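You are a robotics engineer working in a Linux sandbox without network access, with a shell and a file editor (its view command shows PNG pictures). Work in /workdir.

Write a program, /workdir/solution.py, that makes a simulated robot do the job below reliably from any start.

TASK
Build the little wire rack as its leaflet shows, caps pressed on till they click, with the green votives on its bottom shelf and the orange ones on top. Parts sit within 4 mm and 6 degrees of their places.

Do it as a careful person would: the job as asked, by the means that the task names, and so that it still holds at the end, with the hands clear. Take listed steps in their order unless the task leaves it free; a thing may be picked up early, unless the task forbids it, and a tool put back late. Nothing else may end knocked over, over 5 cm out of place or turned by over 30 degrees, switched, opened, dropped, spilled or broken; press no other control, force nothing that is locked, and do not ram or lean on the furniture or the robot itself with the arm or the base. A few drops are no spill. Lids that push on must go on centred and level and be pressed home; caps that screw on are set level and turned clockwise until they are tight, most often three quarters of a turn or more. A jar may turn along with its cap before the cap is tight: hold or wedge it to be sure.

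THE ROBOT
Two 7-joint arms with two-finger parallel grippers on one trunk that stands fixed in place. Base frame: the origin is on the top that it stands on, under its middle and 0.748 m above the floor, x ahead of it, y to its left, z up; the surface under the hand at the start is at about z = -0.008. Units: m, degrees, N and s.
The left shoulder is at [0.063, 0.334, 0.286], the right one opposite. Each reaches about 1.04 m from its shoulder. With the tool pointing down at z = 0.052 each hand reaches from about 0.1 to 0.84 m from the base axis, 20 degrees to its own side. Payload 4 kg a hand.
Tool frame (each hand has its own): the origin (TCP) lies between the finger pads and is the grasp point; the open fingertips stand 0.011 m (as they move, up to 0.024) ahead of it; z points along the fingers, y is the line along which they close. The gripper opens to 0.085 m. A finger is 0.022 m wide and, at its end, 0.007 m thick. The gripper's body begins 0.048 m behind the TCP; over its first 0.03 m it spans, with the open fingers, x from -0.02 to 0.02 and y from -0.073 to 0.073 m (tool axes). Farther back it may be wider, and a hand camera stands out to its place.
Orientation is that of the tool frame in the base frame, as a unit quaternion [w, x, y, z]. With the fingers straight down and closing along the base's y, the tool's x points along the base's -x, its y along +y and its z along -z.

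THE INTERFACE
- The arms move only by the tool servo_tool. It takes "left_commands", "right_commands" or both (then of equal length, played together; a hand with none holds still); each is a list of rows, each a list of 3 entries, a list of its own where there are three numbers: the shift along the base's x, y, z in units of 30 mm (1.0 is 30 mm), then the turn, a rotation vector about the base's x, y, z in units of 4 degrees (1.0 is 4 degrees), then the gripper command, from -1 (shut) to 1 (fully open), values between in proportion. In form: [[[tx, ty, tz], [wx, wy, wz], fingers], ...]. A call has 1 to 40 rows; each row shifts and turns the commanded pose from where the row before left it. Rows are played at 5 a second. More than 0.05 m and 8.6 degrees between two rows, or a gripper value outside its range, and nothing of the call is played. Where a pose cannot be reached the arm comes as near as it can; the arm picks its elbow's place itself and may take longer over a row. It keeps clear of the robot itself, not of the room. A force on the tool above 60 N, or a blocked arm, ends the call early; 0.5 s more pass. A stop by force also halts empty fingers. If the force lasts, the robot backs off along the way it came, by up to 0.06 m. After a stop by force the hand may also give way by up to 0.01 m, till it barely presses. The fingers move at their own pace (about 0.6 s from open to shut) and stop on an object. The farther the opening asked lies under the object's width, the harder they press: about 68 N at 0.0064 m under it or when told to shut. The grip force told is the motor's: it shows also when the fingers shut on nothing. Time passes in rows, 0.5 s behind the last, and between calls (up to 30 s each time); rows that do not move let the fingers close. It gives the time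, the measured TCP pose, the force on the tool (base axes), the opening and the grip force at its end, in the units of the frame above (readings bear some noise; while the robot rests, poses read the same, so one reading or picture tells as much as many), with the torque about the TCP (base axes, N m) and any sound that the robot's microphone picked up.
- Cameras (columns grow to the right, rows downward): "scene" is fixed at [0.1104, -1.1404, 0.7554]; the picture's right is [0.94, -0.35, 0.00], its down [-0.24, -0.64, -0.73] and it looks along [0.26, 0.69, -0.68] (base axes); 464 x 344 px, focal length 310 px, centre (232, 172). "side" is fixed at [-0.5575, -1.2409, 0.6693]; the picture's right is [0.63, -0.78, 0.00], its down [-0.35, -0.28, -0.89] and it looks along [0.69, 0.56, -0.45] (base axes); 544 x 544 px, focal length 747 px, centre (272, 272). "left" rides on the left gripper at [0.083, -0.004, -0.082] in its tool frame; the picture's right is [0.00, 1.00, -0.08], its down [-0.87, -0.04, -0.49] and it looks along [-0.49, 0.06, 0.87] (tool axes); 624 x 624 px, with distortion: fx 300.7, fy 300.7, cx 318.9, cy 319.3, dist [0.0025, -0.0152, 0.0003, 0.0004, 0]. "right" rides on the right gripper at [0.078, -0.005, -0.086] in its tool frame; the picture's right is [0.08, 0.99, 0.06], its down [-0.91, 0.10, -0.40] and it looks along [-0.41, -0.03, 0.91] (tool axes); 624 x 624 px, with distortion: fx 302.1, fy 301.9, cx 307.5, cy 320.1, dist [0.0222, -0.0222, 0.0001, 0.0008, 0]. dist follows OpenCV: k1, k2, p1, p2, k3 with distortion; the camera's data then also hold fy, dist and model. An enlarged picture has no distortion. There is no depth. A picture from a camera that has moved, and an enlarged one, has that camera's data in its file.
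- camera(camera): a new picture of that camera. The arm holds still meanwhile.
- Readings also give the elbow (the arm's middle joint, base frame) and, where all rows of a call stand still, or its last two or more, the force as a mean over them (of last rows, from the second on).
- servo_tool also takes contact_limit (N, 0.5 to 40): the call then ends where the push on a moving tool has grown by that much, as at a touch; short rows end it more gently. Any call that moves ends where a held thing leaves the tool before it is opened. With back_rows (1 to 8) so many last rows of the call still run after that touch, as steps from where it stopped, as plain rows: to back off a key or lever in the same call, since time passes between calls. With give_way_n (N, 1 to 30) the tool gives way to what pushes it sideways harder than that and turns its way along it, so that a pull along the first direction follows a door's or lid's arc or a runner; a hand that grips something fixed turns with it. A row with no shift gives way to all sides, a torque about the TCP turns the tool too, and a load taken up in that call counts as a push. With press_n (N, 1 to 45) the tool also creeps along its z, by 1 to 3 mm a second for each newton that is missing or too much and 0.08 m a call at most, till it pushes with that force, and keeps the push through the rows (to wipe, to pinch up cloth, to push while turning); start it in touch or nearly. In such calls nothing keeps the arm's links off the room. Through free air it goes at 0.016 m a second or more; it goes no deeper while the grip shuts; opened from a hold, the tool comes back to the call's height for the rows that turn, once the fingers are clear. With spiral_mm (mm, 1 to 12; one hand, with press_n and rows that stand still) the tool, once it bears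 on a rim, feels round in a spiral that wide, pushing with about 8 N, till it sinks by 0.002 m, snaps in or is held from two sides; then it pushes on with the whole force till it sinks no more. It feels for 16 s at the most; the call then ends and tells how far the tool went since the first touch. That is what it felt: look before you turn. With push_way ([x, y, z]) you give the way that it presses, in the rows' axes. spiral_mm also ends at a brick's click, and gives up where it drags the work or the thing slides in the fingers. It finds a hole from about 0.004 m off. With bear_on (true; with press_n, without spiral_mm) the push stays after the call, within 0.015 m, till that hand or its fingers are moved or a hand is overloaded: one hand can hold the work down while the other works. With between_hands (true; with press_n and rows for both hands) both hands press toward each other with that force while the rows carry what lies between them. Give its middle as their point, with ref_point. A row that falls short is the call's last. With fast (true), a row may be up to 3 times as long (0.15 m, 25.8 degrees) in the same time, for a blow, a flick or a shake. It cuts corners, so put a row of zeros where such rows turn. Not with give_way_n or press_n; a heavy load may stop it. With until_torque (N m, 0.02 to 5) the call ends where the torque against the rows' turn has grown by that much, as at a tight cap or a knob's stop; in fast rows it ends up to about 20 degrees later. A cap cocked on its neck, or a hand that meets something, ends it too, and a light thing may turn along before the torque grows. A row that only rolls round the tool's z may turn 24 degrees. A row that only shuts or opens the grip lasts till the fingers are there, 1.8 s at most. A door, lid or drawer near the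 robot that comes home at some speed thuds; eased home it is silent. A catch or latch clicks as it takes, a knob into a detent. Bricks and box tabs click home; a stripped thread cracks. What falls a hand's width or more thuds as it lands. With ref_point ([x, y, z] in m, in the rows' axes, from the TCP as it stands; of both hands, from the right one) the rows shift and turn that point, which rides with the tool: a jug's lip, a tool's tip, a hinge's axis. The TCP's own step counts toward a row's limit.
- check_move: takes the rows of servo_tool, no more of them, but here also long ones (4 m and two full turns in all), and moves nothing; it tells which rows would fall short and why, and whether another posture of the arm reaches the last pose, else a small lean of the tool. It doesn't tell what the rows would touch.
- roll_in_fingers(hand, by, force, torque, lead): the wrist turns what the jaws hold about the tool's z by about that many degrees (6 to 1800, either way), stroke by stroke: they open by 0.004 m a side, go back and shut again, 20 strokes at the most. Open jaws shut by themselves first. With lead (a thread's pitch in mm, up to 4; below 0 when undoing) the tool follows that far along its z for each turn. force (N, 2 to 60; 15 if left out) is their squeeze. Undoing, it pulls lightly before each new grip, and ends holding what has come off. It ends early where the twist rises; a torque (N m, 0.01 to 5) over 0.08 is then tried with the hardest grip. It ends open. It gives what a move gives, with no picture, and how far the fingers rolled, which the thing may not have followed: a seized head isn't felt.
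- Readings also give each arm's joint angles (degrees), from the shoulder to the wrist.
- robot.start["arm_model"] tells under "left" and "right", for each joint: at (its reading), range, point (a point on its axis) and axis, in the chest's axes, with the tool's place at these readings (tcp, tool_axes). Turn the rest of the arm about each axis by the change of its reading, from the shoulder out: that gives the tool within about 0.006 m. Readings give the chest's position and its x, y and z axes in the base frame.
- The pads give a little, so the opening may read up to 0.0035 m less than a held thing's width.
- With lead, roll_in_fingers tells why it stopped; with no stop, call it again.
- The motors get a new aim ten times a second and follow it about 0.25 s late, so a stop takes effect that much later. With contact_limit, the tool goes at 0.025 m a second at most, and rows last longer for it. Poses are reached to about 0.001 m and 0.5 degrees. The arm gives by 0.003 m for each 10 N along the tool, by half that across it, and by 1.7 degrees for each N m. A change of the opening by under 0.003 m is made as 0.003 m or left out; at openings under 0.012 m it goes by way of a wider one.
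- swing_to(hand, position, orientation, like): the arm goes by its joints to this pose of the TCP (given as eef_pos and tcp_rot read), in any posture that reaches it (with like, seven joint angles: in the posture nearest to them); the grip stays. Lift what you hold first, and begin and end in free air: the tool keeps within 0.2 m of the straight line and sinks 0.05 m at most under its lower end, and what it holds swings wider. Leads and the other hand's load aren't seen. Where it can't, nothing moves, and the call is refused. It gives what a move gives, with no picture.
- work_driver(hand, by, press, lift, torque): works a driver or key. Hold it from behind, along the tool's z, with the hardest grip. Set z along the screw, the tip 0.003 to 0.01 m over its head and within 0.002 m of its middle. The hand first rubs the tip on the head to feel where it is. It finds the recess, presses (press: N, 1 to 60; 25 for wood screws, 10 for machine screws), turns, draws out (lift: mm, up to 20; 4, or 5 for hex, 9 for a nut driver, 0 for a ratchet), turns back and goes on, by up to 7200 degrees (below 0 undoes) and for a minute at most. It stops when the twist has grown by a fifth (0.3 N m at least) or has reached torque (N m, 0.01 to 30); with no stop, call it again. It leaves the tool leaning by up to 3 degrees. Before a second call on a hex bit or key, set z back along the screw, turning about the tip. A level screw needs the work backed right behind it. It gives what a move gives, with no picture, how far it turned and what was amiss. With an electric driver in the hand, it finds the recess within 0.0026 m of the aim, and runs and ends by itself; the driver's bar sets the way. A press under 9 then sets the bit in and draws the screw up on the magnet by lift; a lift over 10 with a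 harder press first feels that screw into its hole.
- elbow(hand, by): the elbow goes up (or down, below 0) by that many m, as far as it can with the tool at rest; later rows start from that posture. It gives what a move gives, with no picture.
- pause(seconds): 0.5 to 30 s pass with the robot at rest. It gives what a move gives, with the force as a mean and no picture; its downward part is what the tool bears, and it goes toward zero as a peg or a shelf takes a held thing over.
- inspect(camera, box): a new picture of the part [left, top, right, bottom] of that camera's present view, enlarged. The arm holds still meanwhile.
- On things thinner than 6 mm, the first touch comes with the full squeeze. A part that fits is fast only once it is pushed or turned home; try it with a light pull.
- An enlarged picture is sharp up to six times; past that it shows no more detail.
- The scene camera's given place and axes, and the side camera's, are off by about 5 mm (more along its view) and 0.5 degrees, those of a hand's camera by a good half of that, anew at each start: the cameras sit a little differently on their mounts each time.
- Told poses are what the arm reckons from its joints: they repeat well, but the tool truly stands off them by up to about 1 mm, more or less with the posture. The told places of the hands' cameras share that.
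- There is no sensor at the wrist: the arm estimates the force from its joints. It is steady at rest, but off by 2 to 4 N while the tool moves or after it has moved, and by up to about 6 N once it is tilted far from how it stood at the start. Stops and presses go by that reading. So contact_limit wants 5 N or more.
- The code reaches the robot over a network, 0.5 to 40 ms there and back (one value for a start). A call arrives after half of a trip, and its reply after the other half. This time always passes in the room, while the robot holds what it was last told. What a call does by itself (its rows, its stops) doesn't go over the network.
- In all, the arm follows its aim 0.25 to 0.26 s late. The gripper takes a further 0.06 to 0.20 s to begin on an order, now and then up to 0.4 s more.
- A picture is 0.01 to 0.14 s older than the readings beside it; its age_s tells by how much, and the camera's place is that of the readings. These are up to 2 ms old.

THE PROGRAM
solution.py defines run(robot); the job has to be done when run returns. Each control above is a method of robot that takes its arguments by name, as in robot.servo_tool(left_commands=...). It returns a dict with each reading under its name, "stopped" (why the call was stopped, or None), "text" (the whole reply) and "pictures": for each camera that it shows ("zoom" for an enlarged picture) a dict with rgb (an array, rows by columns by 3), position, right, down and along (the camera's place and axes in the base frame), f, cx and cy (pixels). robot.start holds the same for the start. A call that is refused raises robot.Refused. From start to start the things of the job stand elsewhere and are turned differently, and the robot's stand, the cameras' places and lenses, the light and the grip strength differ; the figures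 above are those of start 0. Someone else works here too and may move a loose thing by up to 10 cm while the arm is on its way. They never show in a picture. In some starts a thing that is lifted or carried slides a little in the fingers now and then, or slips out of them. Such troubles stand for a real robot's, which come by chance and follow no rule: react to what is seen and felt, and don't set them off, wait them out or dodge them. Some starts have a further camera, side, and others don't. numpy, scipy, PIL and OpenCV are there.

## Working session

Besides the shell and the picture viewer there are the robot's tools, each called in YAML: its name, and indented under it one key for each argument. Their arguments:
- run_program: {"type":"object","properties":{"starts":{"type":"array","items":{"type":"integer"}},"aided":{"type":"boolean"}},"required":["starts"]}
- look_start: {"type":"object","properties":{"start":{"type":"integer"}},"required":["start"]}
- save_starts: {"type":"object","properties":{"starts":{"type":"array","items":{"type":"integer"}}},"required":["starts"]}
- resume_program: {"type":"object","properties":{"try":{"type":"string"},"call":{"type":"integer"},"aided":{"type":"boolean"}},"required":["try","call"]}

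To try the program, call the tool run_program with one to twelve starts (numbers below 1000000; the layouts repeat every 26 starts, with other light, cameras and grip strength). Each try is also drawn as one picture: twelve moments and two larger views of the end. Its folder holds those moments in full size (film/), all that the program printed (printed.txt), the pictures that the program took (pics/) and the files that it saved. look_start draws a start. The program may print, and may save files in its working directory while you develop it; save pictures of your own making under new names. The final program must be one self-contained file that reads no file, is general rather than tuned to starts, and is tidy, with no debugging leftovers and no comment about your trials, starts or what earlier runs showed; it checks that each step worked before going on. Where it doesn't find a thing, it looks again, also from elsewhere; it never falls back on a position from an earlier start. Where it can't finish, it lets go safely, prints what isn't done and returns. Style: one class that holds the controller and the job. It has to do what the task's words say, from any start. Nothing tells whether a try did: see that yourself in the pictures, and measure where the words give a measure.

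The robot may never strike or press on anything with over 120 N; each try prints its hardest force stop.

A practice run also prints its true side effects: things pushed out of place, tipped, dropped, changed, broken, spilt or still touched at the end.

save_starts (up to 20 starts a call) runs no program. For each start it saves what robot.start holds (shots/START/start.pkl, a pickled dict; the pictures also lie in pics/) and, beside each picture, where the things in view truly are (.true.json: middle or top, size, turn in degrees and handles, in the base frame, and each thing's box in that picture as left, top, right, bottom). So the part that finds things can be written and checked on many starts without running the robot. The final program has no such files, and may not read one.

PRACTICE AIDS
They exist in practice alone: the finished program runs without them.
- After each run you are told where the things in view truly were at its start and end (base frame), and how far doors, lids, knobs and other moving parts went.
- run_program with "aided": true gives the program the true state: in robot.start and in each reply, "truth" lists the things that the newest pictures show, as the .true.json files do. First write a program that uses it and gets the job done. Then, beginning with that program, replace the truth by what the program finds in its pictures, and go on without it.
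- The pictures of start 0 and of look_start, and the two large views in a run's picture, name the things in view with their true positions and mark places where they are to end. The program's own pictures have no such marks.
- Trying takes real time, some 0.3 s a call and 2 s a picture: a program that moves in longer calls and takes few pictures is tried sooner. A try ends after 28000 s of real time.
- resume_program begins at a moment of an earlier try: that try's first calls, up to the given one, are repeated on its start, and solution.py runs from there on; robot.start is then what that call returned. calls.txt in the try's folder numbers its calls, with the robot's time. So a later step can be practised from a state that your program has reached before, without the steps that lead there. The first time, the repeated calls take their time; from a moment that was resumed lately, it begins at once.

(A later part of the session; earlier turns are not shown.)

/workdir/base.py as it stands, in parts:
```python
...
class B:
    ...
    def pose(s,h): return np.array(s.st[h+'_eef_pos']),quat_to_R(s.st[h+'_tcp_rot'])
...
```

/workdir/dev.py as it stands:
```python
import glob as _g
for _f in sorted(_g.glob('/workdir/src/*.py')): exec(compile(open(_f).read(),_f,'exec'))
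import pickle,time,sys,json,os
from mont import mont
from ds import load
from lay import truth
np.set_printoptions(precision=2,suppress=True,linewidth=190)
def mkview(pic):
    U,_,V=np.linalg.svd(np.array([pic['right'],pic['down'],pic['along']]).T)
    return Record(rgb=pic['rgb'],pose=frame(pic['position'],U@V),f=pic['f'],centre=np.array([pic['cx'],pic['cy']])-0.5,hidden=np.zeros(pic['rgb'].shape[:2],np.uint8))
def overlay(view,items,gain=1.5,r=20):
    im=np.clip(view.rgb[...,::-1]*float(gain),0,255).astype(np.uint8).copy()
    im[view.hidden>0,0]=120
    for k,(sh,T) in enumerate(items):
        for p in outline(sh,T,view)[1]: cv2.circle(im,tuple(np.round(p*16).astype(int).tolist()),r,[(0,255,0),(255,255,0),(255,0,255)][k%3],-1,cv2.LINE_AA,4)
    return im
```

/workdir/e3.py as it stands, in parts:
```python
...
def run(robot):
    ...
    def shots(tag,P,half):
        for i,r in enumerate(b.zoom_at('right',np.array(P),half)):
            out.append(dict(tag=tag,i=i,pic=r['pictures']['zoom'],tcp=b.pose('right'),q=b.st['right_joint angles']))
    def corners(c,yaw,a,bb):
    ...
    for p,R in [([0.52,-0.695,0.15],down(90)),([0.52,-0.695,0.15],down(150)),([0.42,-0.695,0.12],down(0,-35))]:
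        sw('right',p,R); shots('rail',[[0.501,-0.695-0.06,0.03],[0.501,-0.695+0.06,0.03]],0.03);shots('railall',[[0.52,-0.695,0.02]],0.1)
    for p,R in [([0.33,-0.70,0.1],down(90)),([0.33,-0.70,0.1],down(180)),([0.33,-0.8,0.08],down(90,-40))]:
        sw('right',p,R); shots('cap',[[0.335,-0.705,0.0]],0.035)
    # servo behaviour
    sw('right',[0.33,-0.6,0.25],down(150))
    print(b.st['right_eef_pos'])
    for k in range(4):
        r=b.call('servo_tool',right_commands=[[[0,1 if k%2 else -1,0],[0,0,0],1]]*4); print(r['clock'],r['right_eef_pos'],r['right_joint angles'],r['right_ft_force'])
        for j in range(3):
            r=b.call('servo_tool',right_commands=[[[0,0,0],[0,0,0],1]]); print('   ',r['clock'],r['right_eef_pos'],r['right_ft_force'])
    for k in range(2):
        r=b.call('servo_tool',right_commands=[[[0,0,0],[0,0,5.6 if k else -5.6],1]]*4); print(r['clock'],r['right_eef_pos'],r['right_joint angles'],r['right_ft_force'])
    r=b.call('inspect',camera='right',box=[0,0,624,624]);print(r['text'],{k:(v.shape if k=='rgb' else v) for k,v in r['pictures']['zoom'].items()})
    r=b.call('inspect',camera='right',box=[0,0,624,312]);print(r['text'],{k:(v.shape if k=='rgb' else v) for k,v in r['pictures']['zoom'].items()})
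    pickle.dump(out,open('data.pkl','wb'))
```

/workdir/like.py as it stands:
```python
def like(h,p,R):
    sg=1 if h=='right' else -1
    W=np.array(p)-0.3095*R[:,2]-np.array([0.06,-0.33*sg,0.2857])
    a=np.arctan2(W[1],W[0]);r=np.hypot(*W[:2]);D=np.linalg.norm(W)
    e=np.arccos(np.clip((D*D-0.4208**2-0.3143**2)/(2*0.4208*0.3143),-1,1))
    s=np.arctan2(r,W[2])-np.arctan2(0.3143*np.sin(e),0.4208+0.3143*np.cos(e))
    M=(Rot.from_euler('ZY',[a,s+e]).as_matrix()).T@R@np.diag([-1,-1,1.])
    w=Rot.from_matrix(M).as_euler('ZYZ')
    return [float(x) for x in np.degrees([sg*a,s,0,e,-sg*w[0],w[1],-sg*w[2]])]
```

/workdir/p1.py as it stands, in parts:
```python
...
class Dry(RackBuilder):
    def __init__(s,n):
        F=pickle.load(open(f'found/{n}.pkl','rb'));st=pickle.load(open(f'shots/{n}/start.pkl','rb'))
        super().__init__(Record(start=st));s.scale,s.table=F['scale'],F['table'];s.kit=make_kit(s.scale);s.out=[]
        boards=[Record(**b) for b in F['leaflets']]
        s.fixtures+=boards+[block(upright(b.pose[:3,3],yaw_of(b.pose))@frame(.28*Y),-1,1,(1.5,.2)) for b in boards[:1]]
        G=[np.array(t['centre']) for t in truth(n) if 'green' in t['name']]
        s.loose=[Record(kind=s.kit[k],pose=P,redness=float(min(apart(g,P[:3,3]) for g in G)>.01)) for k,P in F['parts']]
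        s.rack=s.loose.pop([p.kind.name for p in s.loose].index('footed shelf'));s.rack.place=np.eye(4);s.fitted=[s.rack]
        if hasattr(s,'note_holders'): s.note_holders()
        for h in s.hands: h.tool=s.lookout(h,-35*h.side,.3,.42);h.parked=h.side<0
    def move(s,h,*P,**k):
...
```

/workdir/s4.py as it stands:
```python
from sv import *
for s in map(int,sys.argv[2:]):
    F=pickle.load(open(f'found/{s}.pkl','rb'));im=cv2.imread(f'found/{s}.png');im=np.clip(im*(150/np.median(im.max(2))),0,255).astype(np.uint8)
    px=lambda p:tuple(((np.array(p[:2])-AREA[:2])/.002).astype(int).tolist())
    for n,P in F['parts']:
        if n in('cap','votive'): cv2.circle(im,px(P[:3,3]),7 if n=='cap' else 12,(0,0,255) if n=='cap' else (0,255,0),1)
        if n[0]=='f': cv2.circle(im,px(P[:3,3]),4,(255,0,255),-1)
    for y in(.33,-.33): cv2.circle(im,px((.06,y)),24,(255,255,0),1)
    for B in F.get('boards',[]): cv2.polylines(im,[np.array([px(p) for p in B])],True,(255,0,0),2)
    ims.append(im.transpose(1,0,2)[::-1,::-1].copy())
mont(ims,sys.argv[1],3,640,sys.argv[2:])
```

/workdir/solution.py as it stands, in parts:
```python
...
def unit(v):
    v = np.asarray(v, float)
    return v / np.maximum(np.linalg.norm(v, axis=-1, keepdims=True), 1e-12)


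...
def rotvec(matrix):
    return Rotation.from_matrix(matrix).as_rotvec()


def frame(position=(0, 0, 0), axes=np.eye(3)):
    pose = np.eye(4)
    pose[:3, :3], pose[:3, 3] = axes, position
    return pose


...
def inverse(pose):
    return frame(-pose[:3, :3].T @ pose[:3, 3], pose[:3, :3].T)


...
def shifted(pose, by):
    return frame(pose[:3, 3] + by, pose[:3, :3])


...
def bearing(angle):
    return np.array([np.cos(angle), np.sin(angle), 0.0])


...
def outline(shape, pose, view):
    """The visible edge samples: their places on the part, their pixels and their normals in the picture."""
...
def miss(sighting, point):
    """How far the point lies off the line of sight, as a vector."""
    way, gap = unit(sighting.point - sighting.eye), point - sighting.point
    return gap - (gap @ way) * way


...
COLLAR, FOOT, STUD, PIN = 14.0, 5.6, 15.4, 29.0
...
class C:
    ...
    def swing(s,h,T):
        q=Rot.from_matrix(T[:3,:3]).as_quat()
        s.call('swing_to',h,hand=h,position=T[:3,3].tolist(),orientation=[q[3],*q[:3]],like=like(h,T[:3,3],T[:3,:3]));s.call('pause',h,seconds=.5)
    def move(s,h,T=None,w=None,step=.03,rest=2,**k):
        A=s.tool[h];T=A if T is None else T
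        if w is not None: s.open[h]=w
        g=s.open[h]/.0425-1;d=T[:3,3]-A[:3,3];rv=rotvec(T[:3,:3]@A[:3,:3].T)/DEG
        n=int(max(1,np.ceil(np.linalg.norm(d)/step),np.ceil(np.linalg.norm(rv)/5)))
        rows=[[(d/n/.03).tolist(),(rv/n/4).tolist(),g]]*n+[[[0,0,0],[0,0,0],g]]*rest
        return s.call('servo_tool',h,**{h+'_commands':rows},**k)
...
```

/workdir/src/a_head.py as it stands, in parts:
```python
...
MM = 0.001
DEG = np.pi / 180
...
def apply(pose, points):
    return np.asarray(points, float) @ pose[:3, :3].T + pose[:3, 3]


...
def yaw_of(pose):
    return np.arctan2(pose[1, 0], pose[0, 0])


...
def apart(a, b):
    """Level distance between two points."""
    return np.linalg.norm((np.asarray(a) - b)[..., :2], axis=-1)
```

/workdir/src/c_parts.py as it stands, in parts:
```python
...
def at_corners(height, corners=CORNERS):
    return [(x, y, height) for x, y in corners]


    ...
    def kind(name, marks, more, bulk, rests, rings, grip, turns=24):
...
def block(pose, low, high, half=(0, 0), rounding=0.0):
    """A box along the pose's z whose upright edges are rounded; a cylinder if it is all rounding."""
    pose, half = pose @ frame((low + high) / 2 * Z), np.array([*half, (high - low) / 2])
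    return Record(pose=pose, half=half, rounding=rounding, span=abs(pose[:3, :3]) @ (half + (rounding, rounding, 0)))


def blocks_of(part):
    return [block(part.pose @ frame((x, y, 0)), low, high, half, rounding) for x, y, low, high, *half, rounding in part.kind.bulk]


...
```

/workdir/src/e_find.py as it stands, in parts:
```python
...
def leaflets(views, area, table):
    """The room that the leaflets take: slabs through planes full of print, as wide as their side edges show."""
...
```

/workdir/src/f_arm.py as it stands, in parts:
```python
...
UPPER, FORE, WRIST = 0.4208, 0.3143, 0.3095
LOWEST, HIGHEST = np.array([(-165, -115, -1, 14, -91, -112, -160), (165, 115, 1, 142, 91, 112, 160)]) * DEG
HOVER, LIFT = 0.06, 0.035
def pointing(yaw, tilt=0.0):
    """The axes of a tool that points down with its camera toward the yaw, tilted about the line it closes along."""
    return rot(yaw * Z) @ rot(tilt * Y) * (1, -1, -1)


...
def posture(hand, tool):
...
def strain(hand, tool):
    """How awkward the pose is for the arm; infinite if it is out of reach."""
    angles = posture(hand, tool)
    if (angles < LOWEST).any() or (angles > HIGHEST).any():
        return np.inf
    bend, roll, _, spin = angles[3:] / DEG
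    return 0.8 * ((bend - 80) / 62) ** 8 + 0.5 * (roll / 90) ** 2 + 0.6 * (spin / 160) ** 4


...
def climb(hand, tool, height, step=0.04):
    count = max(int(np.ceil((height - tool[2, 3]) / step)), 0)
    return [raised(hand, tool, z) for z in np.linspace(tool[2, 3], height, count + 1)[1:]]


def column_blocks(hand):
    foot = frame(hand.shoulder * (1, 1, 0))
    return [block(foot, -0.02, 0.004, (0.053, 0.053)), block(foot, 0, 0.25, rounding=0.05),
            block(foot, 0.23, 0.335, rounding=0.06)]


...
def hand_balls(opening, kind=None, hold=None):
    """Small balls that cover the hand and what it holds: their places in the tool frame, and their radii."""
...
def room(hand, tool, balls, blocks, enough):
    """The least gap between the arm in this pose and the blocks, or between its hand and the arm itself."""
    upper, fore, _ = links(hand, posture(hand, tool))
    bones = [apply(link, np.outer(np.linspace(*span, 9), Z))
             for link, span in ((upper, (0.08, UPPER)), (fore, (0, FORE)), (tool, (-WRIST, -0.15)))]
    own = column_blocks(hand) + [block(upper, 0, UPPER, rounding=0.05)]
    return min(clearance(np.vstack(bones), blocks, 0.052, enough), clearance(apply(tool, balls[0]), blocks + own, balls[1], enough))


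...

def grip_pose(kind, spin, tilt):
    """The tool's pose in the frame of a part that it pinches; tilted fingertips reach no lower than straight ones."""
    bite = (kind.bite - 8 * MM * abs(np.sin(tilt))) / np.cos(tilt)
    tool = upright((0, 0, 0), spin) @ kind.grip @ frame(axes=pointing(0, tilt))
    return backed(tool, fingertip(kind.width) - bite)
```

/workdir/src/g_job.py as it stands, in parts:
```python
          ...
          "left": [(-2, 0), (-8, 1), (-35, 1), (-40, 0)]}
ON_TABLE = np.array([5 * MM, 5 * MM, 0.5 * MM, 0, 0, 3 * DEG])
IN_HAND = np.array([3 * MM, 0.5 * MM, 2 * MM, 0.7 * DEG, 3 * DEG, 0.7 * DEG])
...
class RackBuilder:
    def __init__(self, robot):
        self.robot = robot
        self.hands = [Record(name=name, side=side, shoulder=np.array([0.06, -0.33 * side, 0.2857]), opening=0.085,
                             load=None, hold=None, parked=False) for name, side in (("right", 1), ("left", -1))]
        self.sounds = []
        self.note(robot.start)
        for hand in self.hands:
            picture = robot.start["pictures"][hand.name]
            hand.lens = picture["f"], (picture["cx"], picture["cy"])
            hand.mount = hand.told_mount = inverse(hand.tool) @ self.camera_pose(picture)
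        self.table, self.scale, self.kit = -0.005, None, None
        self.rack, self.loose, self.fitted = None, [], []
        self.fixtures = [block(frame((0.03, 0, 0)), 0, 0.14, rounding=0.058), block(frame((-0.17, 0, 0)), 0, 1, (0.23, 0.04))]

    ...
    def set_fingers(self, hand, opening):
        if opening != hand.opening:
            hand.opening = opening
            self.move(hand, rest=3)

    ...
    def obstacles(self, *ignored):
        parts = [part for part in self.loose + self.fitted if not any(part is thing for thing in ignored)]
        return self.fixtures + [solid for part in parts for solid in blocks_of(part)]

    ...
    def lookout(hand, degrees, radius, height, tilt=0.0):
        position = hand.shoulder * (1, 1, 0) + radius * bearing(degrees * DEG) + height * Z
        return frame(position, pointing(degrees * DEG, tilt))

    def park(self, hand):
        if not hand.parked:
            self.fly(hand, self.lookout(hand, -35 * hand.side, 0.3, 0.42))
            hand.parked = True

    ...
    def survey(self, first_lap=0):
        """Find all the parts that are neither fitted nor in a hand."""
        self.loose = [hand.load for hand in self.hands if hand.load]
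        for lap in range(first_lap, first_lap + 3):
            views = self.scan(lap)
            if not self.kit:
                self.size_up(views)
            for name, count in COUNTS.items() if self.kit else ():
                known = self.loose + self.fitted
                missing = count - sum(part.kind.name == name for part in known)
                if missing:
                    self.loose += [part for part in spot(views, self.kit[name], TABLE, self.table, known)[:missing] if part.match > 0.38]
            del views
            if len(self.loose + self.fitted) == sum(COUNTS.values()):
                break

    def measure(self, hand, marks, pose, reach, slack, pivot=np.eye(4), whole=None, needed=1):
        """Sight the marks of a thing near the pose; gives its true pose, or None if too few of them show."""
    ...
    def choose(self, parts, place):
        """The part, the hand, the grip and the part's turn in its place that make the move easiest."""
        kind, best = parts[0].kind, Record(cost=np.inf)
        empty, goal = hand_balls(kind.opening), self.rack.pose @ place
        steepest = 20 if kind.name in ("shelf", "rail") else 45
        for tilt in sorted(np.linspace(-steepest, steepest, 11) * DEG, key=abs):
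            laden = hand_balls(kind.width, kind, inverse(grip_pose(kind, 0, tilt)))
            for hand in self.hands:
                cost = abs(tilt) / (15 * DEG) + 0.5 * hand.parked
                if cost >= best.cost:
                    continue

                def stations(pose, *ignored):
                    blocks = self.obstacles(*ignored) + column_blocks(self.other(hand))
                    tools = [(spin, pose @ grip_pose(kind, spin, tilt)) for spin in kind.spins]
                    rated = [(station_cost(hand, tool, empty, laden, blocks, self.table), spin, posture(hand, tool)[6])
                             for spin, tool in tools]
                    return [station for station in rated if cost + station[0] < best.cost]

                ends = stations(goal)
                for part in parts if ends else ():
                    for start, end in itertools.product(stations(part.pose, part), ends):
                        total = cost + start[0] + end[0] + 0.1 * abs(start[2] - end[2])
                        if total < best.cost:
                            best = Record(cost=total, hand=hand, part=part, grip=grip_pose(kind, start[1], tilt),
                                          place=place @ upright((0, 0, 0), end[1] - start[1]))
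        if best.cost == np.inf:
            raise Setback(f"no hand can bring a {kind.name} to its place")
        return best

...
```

```bash
cd /workdir
export OMP_NUM_THREADS=1 OPENBLAS_NUM_THREADS=1; (python p1.py $(seq 1 8) 10 11 12 13 > /tmp/a.txt 2>&1 & python p1.py $(seq 14 25) > /tmp/b.txt 2>&1; wait); cat /tmp/a.txt /tmp/b.txt | sed 's/no hand can bring a//;s/to its place//'
```

```text
1 15s lon:9/19/20 lonL:18/12/20 votL:0/20/20 votL:9/15/17 sho:9/20/20 she:20/4/20 rai:16/20/12
2 14s lon:18/12/20 vot:9/20/14 votL:0/20/19 shoL:0/15/13 sho:18/17/20 cap:9/20/9 cap:18/14/10
3 15s lonL:9/16/18 votL:0/20/15 votL:9/13/20 sho:9/15/20 cap:18/14/10
4 12s she:20/20/19 cap:18/15/10
5 14s lon:9/14/20 lon:27/14/20 votL:0/20/20 votL:0/20/19 sho:18/14/14 cap:18/20/7 cap:9/5/9
6 17s lonL:0/16/16 lonL:0/10/20 votL:0/20/15 votL:0/20/15 sheL:0/17/15 shoL:0/18/20 shoL:0/20/12 shoL:0/16/16 shoL:0/20/20 sheL:0/20/16 capL:9/20/10 cap:9/19/10 votL:0/20/20
7 14s sho:9/16/20
8 12s vot:9/9/15 cap:9/20/9 cap:18/16/10
10 19s lonL:18/12/16 lonL:27/19/20 votL:0/19/20 votL:0/20/16 sheL:0/20/20 shoL:9/19/18 sho:9/15/11 cap:9/18/10 cap:27/14/9 **rai  rail ** vot:27/20/14
11 14s votL:0/20/20 she:12/7/20 she:12/4/20 capL:9/15/10 cap:27/20/9 votL:0/20/20
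12 17s lon:18/18/20 lon:9/11/20 votL:0/20/19 votL:18/20/20 sho:9/20/20 cap:9/17/9 rai:16/16/11
13 18s votL:0/20/19 sheL:0/14/20 shoL:0/17/20 shoL:9/20/15 shoL:0/20/20 shoL:0/20/20 **she  shelf ** capL:0/13/8 votL:0/20/20
14 13s votL:0/20/20 votL:9/20/20
15 15s lonL:0/20/9 lonL:27/15/20 **lon the left arm has no clear way** votL:0/20/19 votL:9/17/19 she:4/20/20 **rai  rail **
16 14s lon:9/14/20 vot:9/17/17 sho:18/17/20 she:8/16/20 cap:36/12/9 **cap  cap ** vot:18/19/20
17 17s lonL:0/15/11 votL:0/20/18 votL:0/20/20 she:20/20/20 cap:9/20/10
18 16s lonL:0/11/19 lon:27/16/20 votL:0/20/18 votL:18/20/20 sheL:0/20/20 shoL:0/19/20 sho:18/20/20 cap:18/17/10 cap:9/17/9 rai:20/14/7 vot:9/9/16
19 17s lon:9/17/20 lonL:18/15/20 votL:0/20/15 votL:0/20/19 sheL:0/20/17 shoL:9/20/20 sho:18/20/20 she:12/20/20 cap:18/20/10
20 15s lonL:0/18/20 lonL:0/11/20 lonL:0/20/20 votL:0/20/18 votL:0/20/15 sheL:0/13/20 shoL:0/20/20 shoL:0/20/20 shoL:0/20/20 she:12/20/20 cap:18/14/10
21 16s votL:0/20/20 votL:0/16/19 she:16/15/20
22 14s lon:9/11/20 vot:9/20/14 vot:18/9/12
23 13s lon:27/16/20 votL:9/18/18 votL:18/14/16 sho:18/15/12 she:16/11/20 cap:18/14/10 cap:18/17/10
24 23s lon:9/18/15 lon:18/14/10 votL:9/20/14 sheL:0/20/18 shoL:0/20/20 shoL:18/16/13 shoL:0/20/20 shoL:0/20/20 cap:9/20/9 cap:18/20/10 capL:9/20/9 cap:18/12/10 raiL:8/15/10 **rai the left arm has no clear way** raiL:4/20/12 votL:0/20/19 votL:0/20/19
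25 13s lon:18/14/20 vot:9/20/17 vot:9/12/18 she:8/20/20 cap:9/13/10 cap:9/9/10
```

```bash
cd /workdir && cat > p2.py <<'E'
from p1 import *
for n in range(26):
    d=Dry(n);k=d.scale*MM;o=[]
    for h in d.hands:
        o.append(np.sort([apart(apply(d.rack.pose,np.array(c)*k),h.shoulder) for c in at_corners(0)])[[0,3]].round(3).tolist())
        o.append([round(float(apart(apply(d.rack.pose,np.array([0,y,0])*k),h.shoulder)),3) for y in(62.8,-62.8)])
    if o[0][0]<.2 or min(o[1])<.2 or n==13: print(n,o,round(d.scale,3))
d=Dry(13)
for p in d.loose+[d.rack]:
    if 'shelf' in p.kind.name: print(p.pose[:2,3],yaw_of(p.pose)/DEG,[apart(apply(p.pose,[e*.105*d.scale,0,0]),d.hands[0].shoulder).round(3) for e in(1,-1)])
E
python p2.py; python s4.py v/q2.png 13 15 16 18 23 24
```

```text
1 [[0.133, 0.285], [0.249, 0.129], [0.518, 0.752], [0.657, 0.619]] 0.999
2 [[0.149, 0.303], [0.268, 0.149], [0.63, 0.859], [0.761, 0.731]] 0.99
3 [[0.15, 0.325], [0.16, 0.283], [0.496, 0.744], [0.6, 0.645]] 1.053
5 [[0.103, 0.32], [0.253, 0.175], [0.508, 0.713], [0.562, 0.657]] 0.952
10 [[0.118, 0.256], [0.096, 0.221], [0.513, 0.743], [0.62, 0.639]] 1.027
12 [[0.126, 0.282], [0.128, 0.243], [0.626, 0.85], [0.727, 0.752]] 0.978
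13 [[0.217, 0.462], [0.323, 0.366], [0.262, 0.509], [0.359, 0.421]] 1.038
14 [[0.228, 0.338], [0.195, 0.326], [0.586, 0.832], [0.687, 0.736]] 1.038
15 [[0.149, 0.241], [0.105, 0.225], [0.592, 0.817], [0.685, 0.729]] 0.952
16 [[0.183, 0.352], [0.314, 0.195], [0.676, 0.915], [0.82, 0.776]] 1.013
17 [[0.195, 0.437], [0.351, 0.292], [0.317, 0.559], [0.474, 0.409]] 1.017
18 [[0.113, 0.26], [0.113, 0.223], [0.548, 0.77], [0.635, 0.687]] 0.935
19 [[0.112, 0.324], [0.26, 0.179], [0.474, 0.695], [0.62, 0.553]] 0.939
21 [[0.219, 0.333], [0.189, 0.318], [0.547, 0.779], [0.655, 0.675]] 1.031
22 [[0.187, 0.318], [0.172, 0.294], [0.559, 0.793], [0.654, 0.702]] 0.988
23 [[0.102, 0.293], [0.134, 0.24], [0.645, 0.863], [0.749, 0.761]] 1.0
25 [[0.133, 0.349], [0.287, 0.19], [0.779, 0.894], [0.893, 0.766]] 1.009
[0.25 0.21] -9.112542359467842 [np.float64(0.598), np.float64(0.561)]
[ 0.19 -0.3 ] -94.25168362324632 [np.float64(0.151), np.float64(0.197)]
[ 0.21 -0.03] 83.79503788855959 [np.float64(0.443), np.float64(0.239)]
```

View /workdir/v/q2.png

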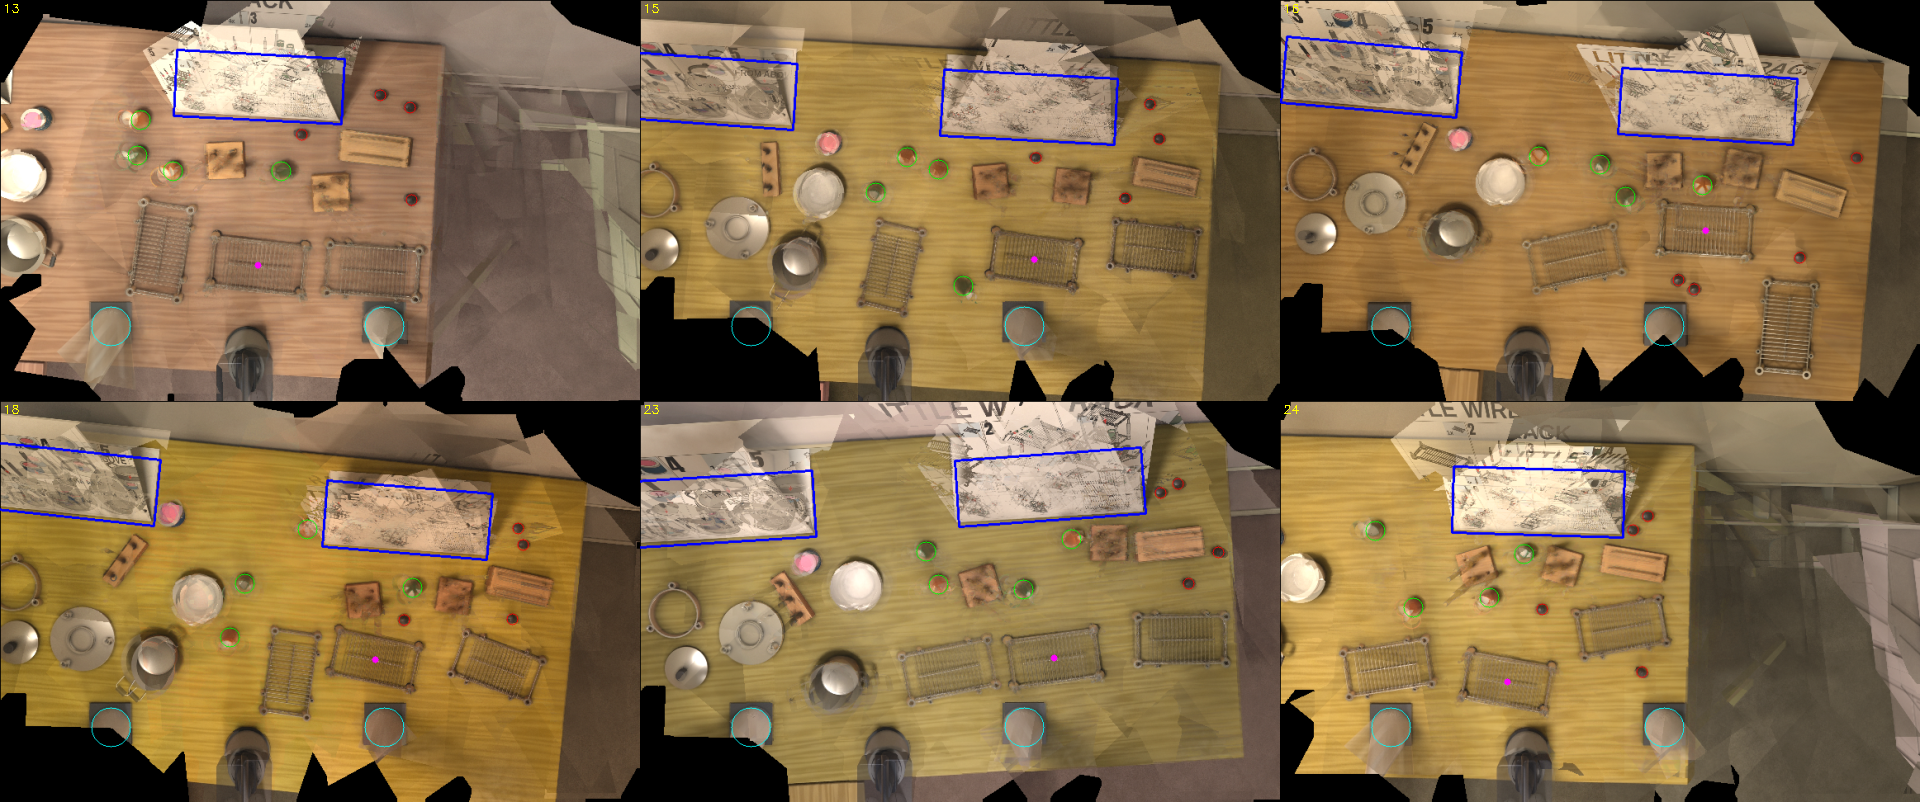

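```bash
cd /workdir && cat > t2.py <<'E'
def run(robot):
    c=RackBuilder(robot);h=c.hands[0];L=open('log.txt','w',buffering=1);c.table=-.2
    for hand in c.hands: c.move(hand,*climb(hand,hand.tool,.42))
    c.park(c.hands[1]);a=-60;balls=hand_balls(.02);c.set_fingers(h,.02);first=True
    for z,yaw,tilt in [(.25,0,0),(.25,0,15),(.25,0,30),(.25,90,0),(.25,60,20),(.25,150,-20),(.14,0,0),(.14,0,20),(.14,0,30),(.14,45,30),(.04,0,0),(.04,0,20),(.04,0,35),(.04,45,25)]:
        T=frame(h.shoulder*(1,1,0)+.27*bearing(a*DEG)+z*Z,pointing((a+yaw)*DEG,tilt*DEG))
        try: c.swing(h,shifted(T,max(.12-z,0)*Z));c.move(h,T)
        except Setback as e: print(z,yaw,tilt,e,file=L);continue
        d=-.005*bearing(a*DEG)
        r=robot.check_move(right_commands=[[(d/.03).tolist(),[0,0,0],.02/.0425-1]]*40)
        print(z,yaw,tilt,'CHECK',r['text'][:700 if first else 260].replace('\n',' '),[k for k in r if not k.startswith(('left','right'))] if first else '',file=L);first=False
        for i in range(4,41,2):
            G=shifted(T,d*i);ok=c.move(h,G)
            if not ok or np.linalg.norm((h.tool-G)[:3,3])>.002 or np.linalg.norm(rotvec(h.tool[:3,:3]@G[:3,:3].T))>DEG: break
        r=robot.pause(seconds=.5)
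        print('   fails at r',round(.27-i*.005,3),'row',i,'got r',round(float(apart(h.tool[:3,3],h.shoulder)),3),'model gap',round(room(h,h.tool,balls,[],.2)/MM),'planar',(posture(h,h.tool)/DEG).round(),r['right_joint angles'],r['right_ft_force'],file=L)
        c.move(h,T,shifted(T,max(.14-z,0)*Z))
E
cat src/*.py t2.py > solution.py
```

```text
(no output)
```

run_program:
  starts: [24]

```text
start 24: the program ran to its end; ended at 393 s after 301 calls; force stops 0; side effects: none; picture: runs/011_start24/film.png
truly, at the start (base frame, m): footed wire shelf middle [0.172, 0.049, 0.012], turned 80.0 degrees; long post middle [0.478, 0.109, 0.066], turned -2.0 degrees; long post middle [0.491, -0.062, 0.066], turned 141.0 degrees; long post middle [0.448, -0.048, 0.066], turned 178.0 degrees; long post middle [0.42, 0.127, 0.066], turned 96.0 degrees; small wire shelf middle [0.205, 0.339, 0.002], turned -81.0 degrees; short post middle [0.429, 0.082, 0.053], turned -99.0 degrees; short post middle [0.415, -0.087, 0.053], turned 154.0 degrees; short post middle [0.449, -0.086, 0.053], turned -180.0 degrees; short post middle [0.453, 0.138, 0.053], turned -10.0 degrees; small wire shelf middle [0.302, -0.227, 0.002], turned -80.0 degrees; guard rail middle [0.476, -0.26, 0.02], turned 80.0 degrees; guard rail middle [0.439, -0.253, 0.02], turned 80.0 degrees; green votive middle [0.481, 0.008, 0.019], turned 152.0 degrees; green votive middle [0.538, 0.37, 0.019], turned 82.0 degrees; orange votive middle [0.376, 0.093, 0.019], turned 164.0 degrees
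truly, at the end (base frame, m): footed wire shelf middle [0.172, 0.049, 0.012], turned 80.0 degrees; long post middle [0.478, 0.109, 0.066], turned -2.0 degrees; long post middle [0.491, -0.062, 0.066], turned 141.0 degrees; long post middle [0.448, -0.048, 0.066], turned 178.0 degrees; long post middle [0.42, 0.127, 0.066], turned 96.0 degrees; small wire shelf middle [0.205, 0.339, 0.002], turned -81.0 degrees; short post middle [0.429, 0.082, 0.053], turned -99.0 degrees; short post middle [0.415, -0.087, 0.053], turned 154.0 degrees; short post middle [0.449, -0.086, 0.053], turned -180.0 degrees; short post middle [0.453, 0.138, 0.053], turned -10.0 degrees; small wire shelf middle [0.302, -0.227, 0.002], turned -80.0 degrees; guard rail middle [0.476, -0.26, 0.02], turned 80.0 degrees; guard rail middle [0.439, -0.253, 0.02], turned 80.0 degrees; green votive middle [0.481, 0.008, 0.019], turned 152.0 degrees; green votive middle [0.538, 0.37, 0.019], turned 82.0 degrees; orange votive middle [0.376, 0.093, 0.019], turned 164.0 degrees
```

```bash
cd /workdir && cat runs/011_start24/log.txt
```

```text
0.25 0 0 CHECK right hand would fall short: row 37, 38, 39, 40 (row 37: the arm would meet the robot's body; short by 0.003 m and 0.0 degrees; no clear posture reaches the last pose from here; it does with the tool turned by [4.0, 14.0, 0.0] degrees about the base axes) ['stopped', 'text', 'pictures']
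   fails at r 0.08 row 38 got r 0.09 model gap -6 planar [-59. -30.   0. 137.  -0.  73.   1.] [-51.5, -30.2, 3.7, 136.8, 2.0, 73.6, -6.2] [-1.1, -0.5, 0.9]
0.25 0 15 CHECK every row is in reach 
   fails at r 0.07 row 40 got r 0.069 model gap -6 planar [-60. -19.   0. 134.   0.  80.  -0.] [-58.3, -18.6, 1.4, 134.1, 0.3, 79.6, -0.2] [-0.6, -0.9, -1.3]
0.25 0 30 CHECK every row is in reach 
   fails at r 0.07 row 40 got r 0.075 model gap -4 planar [-60.  -3.   0. 130.   0.  83.  -0.] [-58.6, -3.2, 2.0, 129.9, 0.2, 83.1, 0.2] [-2.6, -0.3, -2.3]
0.25 90 0 CHECK right hand would fall short: row 32, 33, 34, 35, 36, 37, 38, 39, 40 (row 32: the arm would meet the robot's body; short by 0.003 m and 0.0 degrees; no clear posture reaches the last pose from here) 
   fails at r 0.1 row 34 got r 0.11 model gap -20 planar [-59. -26.   0. 135.  -0.  71. -89.] [-43.8, -27.1, 8.2, 135.7, 4.1, 71.2, 79.5] [1.7, -0.1, -0.2]
0.25 60 20 CHECK right hand would fall short: row 37, 38, 39, 40 (row 37: the arm would meet the robot's body; short by 0.003 m and 0.0 degrees; no clear posture reaches the last pose from here) 
   fails at r 0.08 row 38 got r 0.09 model gap -16 planar [-27. -14.   0. 133.  -9.  79. -24.] [-38.9, -14.4, -8.2, 133.3, 8.4, 78.4, 28.4] [-0.5, -1.5, -1.3]
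0.25 150 -20 CHECK right hand would fall short: row 40 (row 40: the arm would meet the robot's body; short by 0.005 m and 0.0 degrees; no clear posture reaches the last pose from here) 
   fails at r 0.07 row 40 got r 0.078 model gap -40 planar [ -78.  -13.    0.  133.    4.   80. -169.] [-74.2, -13.2, 2.9, 132.7, -3.9, 80.1, 168.1] [-0.2, -1.0, 0.8]
0.14 0 0 CHECK right hand would fall short: row 22, 24, 26, 28, 30, 32, 34, 36, 38, 40 (row 22: joint 4 at its end (1 is at the shoulder); short by 0.006 m and 0.0 degrees; no clear posture reaches the last pose from here) 
   fails at r 0.16 row 22 got r 0.17 model gap 47 planar [-60.  -2.   0. 146.   0.  35.  -1.] [-120.1, -1.0, -56.9, 145.2, -1.8, 35.2, 5.0] [-1.2, -0.7, 0.5]
0.14 0 20 CHECK right hand would fall short: row 39, 40 (row 39: joint 4 at its end (1 is at the shoulder); short by 0.004 m and 0.0 degrees; no clear posture reaches the last pose from here) 
   fails at r 0.08 row 38 got r 0.087 model gap -3 planar [-60.   5.   0. 145.   0.  49.  -0.] [-71.3, 5.6, -11.6, 145.1, 1.1, 49.4, -1.2] [-1.2, -0.7, -0.9]
0.14 0 30 CHECK right hand would fall short: row 39, 40 (row 39: the arm would meet the robot's body; short by 0.004 m and 0.0 degrees; no clear posture reaches the last pose from here) 
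   fails at r 0.07 row 40 got r 0.081 model gap 8 planar [-60.  14.   0. 141.  -0.  55.  -0.] [-60.2, 14.3, 0.2, 140.9, 0.2, 54.7, 0.4] [-0.9, -1.8, -1.2]
0.14 45 30 CHECK right hand would fall short: row 38, 39, 40 (row 38: the arm would meet the robot's body; short by 0.005 m and 0.0 degrees; no clear posture reaches the last pose from here) 
   fails at r 0.08 row 38 got r 0.086 model gap 0 planar [-31.  13.   0. 143. -10.  54.  -8.] [-34.7, 13.5, -4.2, 142.6, 10.8, 53.7, 6.6] [0.7, -2.4, 0.5]
0.04 0 0 CHECK right hand would fall short: row 10, 12, 14, 16, 18, 20, 22, 24, 26, 28, 30, 32, 33, 34, 35, 36, 37, 38, 39, 40 (row 10: joint 4 at its end (1 is at the shoulder); short by 0.004 m and 0.0 degrees; no clear posture reaches the last pose from here) 
   fails at r 0.22 row 10 got r 0.229 model gap 117 planar [-60.  27.   0. 146.  -2.   7.   2.] [-86.5, 32.3, -35.4, 144.8, 66.4, 19.9, -69.4] [-2.4, 2.4, -1.7]
0.04 0 20 CHECK right hand would fall short: row 31, 32, 33, 34, 35, 36, 37, 38, 39, 40 (row 31: joint 4 at its end (1 is at the shoulder); short by 0.007 m and 0.0 degrees; no clear posture reaches the last pose from here) 
   fails at r 0.12 row 30 got r 0.129 model gap 42 planar [-60.  31.   0. 146.  -0.  23.   0.] [-84.2, 36.5, -32.5, 144.8, 36.0, 28.9, -41.7] [1.1, 0.1, -0.6]
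0.04 0 35 CHECK right hand would fall short: row 40 (row 40: the arm would meet the robot's body; short by 0.005 m and 0.0 degrees; no clear posture reaches the last pose from here) 
   fails at r 0.07 row 40 got r 0.076 model gap 4 planar [-60.  40.   0. 143.  -0.  32.  -0.] [-60.4, 40.3, -0.2, 142.9, 0.6, 31.9, -0.3] [-1.1, -0.6, -0.3]
0.04 45 25 CHECK right hand would fall short: row 30, 31, 32, 34, 35, 36, 37, 38, 39, 40 (row 30: joint 4 at its end (1 is at the shoulder); short by 0.003 m and 0.0 degrees; no clear posture reaches the last pose from here) 
   fails at r 0.11 row 32 got r 0.12 model gap 33 planar [-36.  34.   0. 146. -21.  25.  -1.] [-83.1, 77.6, -85.8, 145.0, 61.9, 84.3, -71.8] [-0.6, -0.8, -1.6]
```

```bash
cd /workdir && python - <<'E'
p='src/f_arm.py';s=open(p).read()
s=s.replace('''    return [block(foot, -0.02, 0.004, (0.053, 0.053)), block(foot, 0, 0.25, rounding=0.05),
            block(foot, 0.23, 0.335, rounding=0.06)]''','''    return [block(foot, -0.02, 0.004, (0.053, 0.053)), block(foot, 0, 0.29, rounding=0.056)]''')
s=s.replace('block(upper, 0, UPPER, rounding=0.05)]','block(upper, 0, UPPER, rounding=0.045)]').replace('1, 142, 91','1, 144, 91').replace('(bend - 80) / 62','(bend - 80) / 63')
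s=s.replace('''def grip_pose(kind, spin, tilt):''','''def grip_pose(kind, spin, tilt, aside=0.0):''').replace('frame(axes=pointing(0, tilt))','frame(aside * X, pointing(0, tilt))')
open(p,'w').write(s)
p='src/g_job.py';s=open(p).read()
s=s.replace('''        steepest = 20 if kind.name in ("shelf", "rail") else 45
        for tilt in sorted(np.linspace(-steepest, steepest, 11) * DEG, key=abs):
            laden = hand_balls(kind.width, kind, inverse(grip_pose(kind, 0, tilt)))
            for hand in self.hands:
                cost = abs(tilt) / (15 * DEG) + 0.5 * hand.parked
                if cost >= best.cost:
                    continue
''','''        steepest = (20 if kind.name == "shelf" else 45) * DEG
        asides = (0, 0.028, -0.028) if len(kind.spins) == 2 else (0,)
        for aside, tilt in itertools.product(asides, sorted(np.linspace(-steepest, steepest, 11), key=abs)):
            laden = hand_balls(kind.width, kind, inverse(grip_pose(kind, 0, tilt, aside)))
            for hand in self.hands:
                cost = 3 * abs(tilt) / steepest + 0.5 * bool(aside) + 0.5 * hand.parked
                if cost >= best.cost:
                    continue
''').replace('grip_pose(kind, spin, tilt)','grip_pose(kind, spin, tilt, aside)').replace('grip_pose(kind, start[1], tilt)','grip_pose(kind, start[1], tilt, aside)')
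s=s.replace('self.lookout(hand, -35 * hand.side, 0.3, 0.42)','self.lookout(hand, PARKED[hand.name], 0.34, 0.42)').replace('ON_TABLE =','PARKED = {"right": -85, "left": 35}\nON_TABLE =',1)
s=s.replace('''        return self.fixtures + [solid for part in parts for solid in blocks_of(part)]''','''        return self.fixtures + self.holders + [solid for part in parts for solid in blocks_of(part)]

    def note_holders(self):
        """The blocks that posts and rails wait on stay in the way after these have left them."""
        for part in self.loose:
            if part.kind.name == "rail":
                self.holders.append(block(part.pose @ frame(0.02 * Y), -4 * MM, LEG * MM, (0.085, 0.038)))
            elif part.kind.rests:
                self.holders += [block(part.pose, -BLOCK * MM, 0, rounding=0.02), block(part.pose, 0, STUD * MM, rounding=5 * MM)]''')
s=s.replace('self.rack, self.loose, self.fitted = None, [], []','self.rack, self.loose, self.fitted, self.holders = None, [], [], []')
s=s.replace('''== sum(COUNTS.values()):
                break
''','''== sum(COUNTS.values()):
                break
        self.note_holders()
''')
open(p,'w').write(s)
E
sed -i 's/s.lookout(h,-35\*h.side,.3,.42)/s.lookout(h,PARKED[h.name],.34,.42)/' p1.py
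cat > p3.py <<'E'
from p1 import *
d=Dry(24);h=d.hands[0];a=-60
for z,yaw,tilt,r in [(.25,0,0,.088),(.25,0,15,.069),(.25,0,30,.075),(.25,90,0,.112),(.25,60,20,.089),(.25,150,-20,.077),(.14,0,30,.08),(.14,45,30,.086),(.04,0,35,.076)]:
    print(z,yaw,tilt,round(room(h,frame(h.shoulder*(1,1,0)+r*bearing(a*DEG)+z*Z,pointing((a+yaw)*DEG,tilt*DEG)),hand_balls(.02),[],.2)/MM),end=' | ')
E
export OMP_NUM_THREADS=1 OPENBLAS_NUM_THREADS=1; python p3.py; (python p1.py 0 10 13 1 > /tmp/a.txt 2>&1 & python p1.py 15 16 24 18 > /tmp/b.txt 2>&1; wait); cat /tmp/a.txt /tmp/b.txt | sed 's/no hand can bring a//;s/to its place//'
cat > dbg.py <<'E'


# ======== development logging (not part of the final program)
import time as _t, os as _os, pickle as _pk, traceback as _tb, resource as _rs
cv2.setNumThreads(1)
np.set_printoptions(precision=1,suppress=True,linewidth=220,floatmode='fixed')
_LOG=open('log.txt','w',buffering=1);_S=Record(n=0,calls=0,clock=0,t0=_t.time(),pics=None,depth=0)
def log(*a): print(f'{_S.calls}|{_S.clock:.0f}',*a,file=_LOG)
def p6(T): return np.r_[T[:3,3]/MM,rotvec(T[:3,:3])/DEG]
def _wrap(name,before=None,after=None):
    f=getattr(RackBuilder,name,None)
    if f is None: return
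    def g(s,*a,**k):
        if before: before(s,*a,**k)
        try: r=f(s,*a,**k)
        except Setback as e: log('!!',name,e);raise
        if after: after(s,r,*a,**k)
        return r
    setattr(RackBuilder,name,g)
class _Rob:
    def __init__(s,r): s._r=r
    def __getattr__(s,name):
        f=getattr(s._r,name)
        if name not in('servo_tool','swing_to','inspect','pause','camera','check_move'): return f
        def g(**k):
            _S.calls+=1;r=f(**k);_S.clock=r.get('clock',_S.clock)
            if 'truth' in r and r['truth']: _S.truth=r['truth']
            if name in('inspect','camera','check_move'): return r
            h=k.get('hand') or [x for x in k if 'commands' in x][0][:-9]
            ex={a:v for a,v in r.items() if not a.startswith(('left','right','chest','text','pictures','truth','clock')) and v}
            q=np.array(r[h+'_joint angles']).round().astype(int)
            log('   ',name[:5],h[0],np.array(r[h+'_eef_pos'])/MM,'F',np.array(r[h+'_ft_force']),'w',round(r[h+'_gripper_width']/MM,1),r[h+'_finger_force'],'q',q,'*' if ex else '',ex or '')
            return r
        return g
_sight=sight
def sight(view,mark,pose,reach,*a,**k):
    g=_sight(view,mark,pose,reach,*a,**k)
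    if _S.pics is not None: _S.pics.append((view,mark,g))
    return g
def _draw(view,items,name):
    im=view.rgb[...,::-1].astype(np.float32);im=np.clip(im*(120/max(np.median(im.max(2)),40)),0,255).astype(np.uint8).copy();im[(view.hidden>0)&(np.indices(view.hidden.shape).sum(0)%8==0),0]=200
    for (sh,T),col in zip(items,[(0,255,0),(0,0,255),(255,255,0)]):
        for p in outline(sh,T,view)[1]: cv2.circle(im,tuple(np.round(p*16).astype(int).tolist()),18,col,-1,cv2.LINE_AA,4)
    _os.makedirs('o',exist_ok=True);cv2.imwrite(f'o/{name}.jpg',im)
def _mb(s,*a,**k): _S.pics=[]
def _ma(s,r,hand,marks,pose,*a,**k):
    P,_S.pics=_S.pics,None;tag=_tb.extract_stack()[-3].name;n0=_S.n+1
    for v,m,g in P:
        _S.n+=1;_draw(v,([(m.shape,g.pose)] if g else [])+([(m.shape,r@frame(m.offset))] if r is not None else []),f'{_S.n:03d}')
    log('  M',tag,f'#{n0}','NONE' if r is None else p6(inverse(pose)@r),' '.join('-' if not g else f'{100*g.match:.0f}'+('' if r is None else f'/{np.linalg.norm(miss(g,apply(r,g.offset)))/MM:.1f}/{(apply(r,g.offset)-g.point)@unit(g.point-g.eye)/MM:.0f}') for v,m,g in P))
_wrap('measure',_mb,_ma)
def _sv(s,r,*a,**k):
    log('SURVEY',s.scale and round(s.scale,4),round(s.table/MM,1),[(p.kind.name[:2],int(100*p.match)) for p in s.loose],'MB',_rs.getrusage(0).ru_maxrss>>10,'real',int(_t.time()-_S.t0))
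    log('   ',[(p.kind.name[:2],*(p.pose[:2,3]/MM).round().astype(int).tolist()) for p in s.loose])
_wrap('survey',None,_sv)
_wrap('choose',None,lambda s,b,*a,**k:log('PLAN',b.part.kind.name,b.hand.name,b.part.pose[:3,3]/MM,'cost %.1f tilt %.0f'%(b.cost,-np.degrees(np.arcsin(b.grip[2,0])))))
_wrap('calibrate',None,lambda s,r,h:log('CAL',h.name,p6(h.mount@inverse(h.told_mount))))
_wrap('put',None,lambda s,r,*a:log('PUT',r,s.sounds))
_wrap('pick');_wrap('find_rack',lambda s,st:log('STEP',st.name))
_run=run
def run(robot):
    try: _run(_Rob(robot))
    except Exception: log(_tb.format_exc());raise
    finally: log('END real',int(_t.time()-_S.t0),'cpu',int(_t.process_time()),'MB',_rs.getrusage(0).ru_maxrss>>10)
E
cat > mk.sh <<'E'
cd /workdir; if [ "$1" = final ]; then cat src/*.py > solution.py; else cat src/*.py dbg.py $1 > solution.py; fi; python -c "import solution"
E
sh mk.sh; df -h /workdir | tail -1
```

```text
0.25 0 0 1 | 0.25 0 15 -3 | 0.25 0 30 -2 | 0.25 90 0 3 | 0.25 60 20 -10 | 0.25 150 -20 -36 | 0.14 0 30 3 | 0.14 45 30 0 | 0.04 0 35 -2 | 0 12s cap:27/16/9 **cap  cap **
10 20s lonL:18/12/16 lonL:27/20/20 votL:0/19/20 votL:0/20/16 sheL:0/20/20 shoL:9/19/18 sho:9/15/16 cap:27/14/9 rai:18/12/12 vot:27/20/14
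13 18s votL:0/20/19 sheL:0/14/20 shoL:0/17/20 shoL:9/20/15 shoL:0/20/20 shoL:0/20/20 she:16/20/8 votL:0/20/20
1 15s lonL:18/12/20 votL:0/20/20 votL:9/15/17 she:8/9/11
15 16s lonL:9/20/18 lonL:27/15/20 votL:0/20/19 votL:9/17/19 rai:36/10/10
16 13s lon:9/14/20 sho:18/17/20 cap:36/12/9 **cap  cap ** vot:18/18/20
24 20s lon:9/18/15 lon:18/14/10 votL:9/20/14 sheL:0/20/18 shoL:0/20/20 shoL:18/16/13 shoL:0/20/20 shoL:0/20/20 cap:9/20/9 cap:18/20/10 capL:9/20/9 cap:18/11/10 raiL:0/11/12
18 18s lonL:0/11/19 lon:18/14/20 votL:0/20/18 votL:18/20/20 sheL:0/20/20 shoL:0/19/20 sho:18/20/20 cap:9/12/9 cap:9/17/9 cap:18/20/10 vot:9/9/16
/dev/vda        252G  3.5G   78G   5% /
```

run_program:
  starts: [7]

```text
start 7: the program ran to its end; ended at 981 s after 777 calls; force stops 0; side effects: none; picture: runs/012_start7/film.png
truly, at the start (base frame, m): footed wire shelf middle [0.351, -0.315, 0.018], turned -88.0 degrees; long post middle [0.514, -0.476, 0.076], turned -172.0 degrees; long post middle [0.503, -0.241, 0.076], turned -23.0 degrees; long post middle [0.46, -0.414, 0.076], turned -163.0 degrees; long post middle [0.515, -0.439, 0.076], turned 89.0 degrees; small wire shelf middle [0.27, -0.023, 0.007], turned -88.0 degrees; short post middle [0.473, -0.454, 0.062], turned 30.0 degrees; short post middle [0.529, -0.209, 0.062], turned 62.0 degrees; short post middle [0.474, -0.211, 0.062], turned 179.0 degrees; short post middle [0.474, -0.249, 0.062], turned -11.0 degrees; small wire shelf middle [0.216, -0.582, 0.007], turned 28.0 degrees; guard rail middle [0.537, -0.587, 0.027], turned 102.0 degrees; guard rail middle [0.496, -0.595, 0.027], turned 102.0 degrees; green votive middle [0.418, -0.125, 0.025], turned -86.0 degrees; green votive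 middle [0.457, 0.072, 0.025], turned -56.0 degrees; orange votive middle [0.521, -0.139, 0.025], turned -96.0 degrees
truly, at the end (base frame, m): footed wire shelf middle [0.352, -0.315, 0.018], turned -88.0 degrees; long post middle [0.298, -0.425, 0.083], turned -171.0 degrees; long post middle [0.406, -0.205, 0.083], turned -20.0 degrees; long post middle [0.29, -0.208, 0.083], turned -116.0 degrees; long post middle [0.413, -0.421, 0.083], turned 91.0 degrees; small wire shelf middle [0.352, -0.315, 0.122], turned -88.0 degrees; short post middle [0.29, -0.208, 0.177], turned 77.0 degrees; short post middle [0.298, -0.424, 0.177], turned 19.0 degrees; short post middle [0.413, -0.421, 0.177], turned 151.0 degrees; short post middle [0.406, -0.204, 0.177], turned -2.0 degrees; small wire shelf middle [0.352, -0.315, 0.203], turned 92.0 degrees; guard rail middle [0.288, -0.317, 0.222], turned 92.0 degrees; guard rail middle [0.417, -0.312, 0.222], turned 92.0 degrees; green votive middle [0.353, -0.35, 0.046], turned -129.0 degrees; green votive middle [0.352, -0.276, 0.046], turned -84.0 degrees; orange votive middle [0.353, -0.351, 0.236], turned -109.0 degrees
the fingers met something on their way to a shelf
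```

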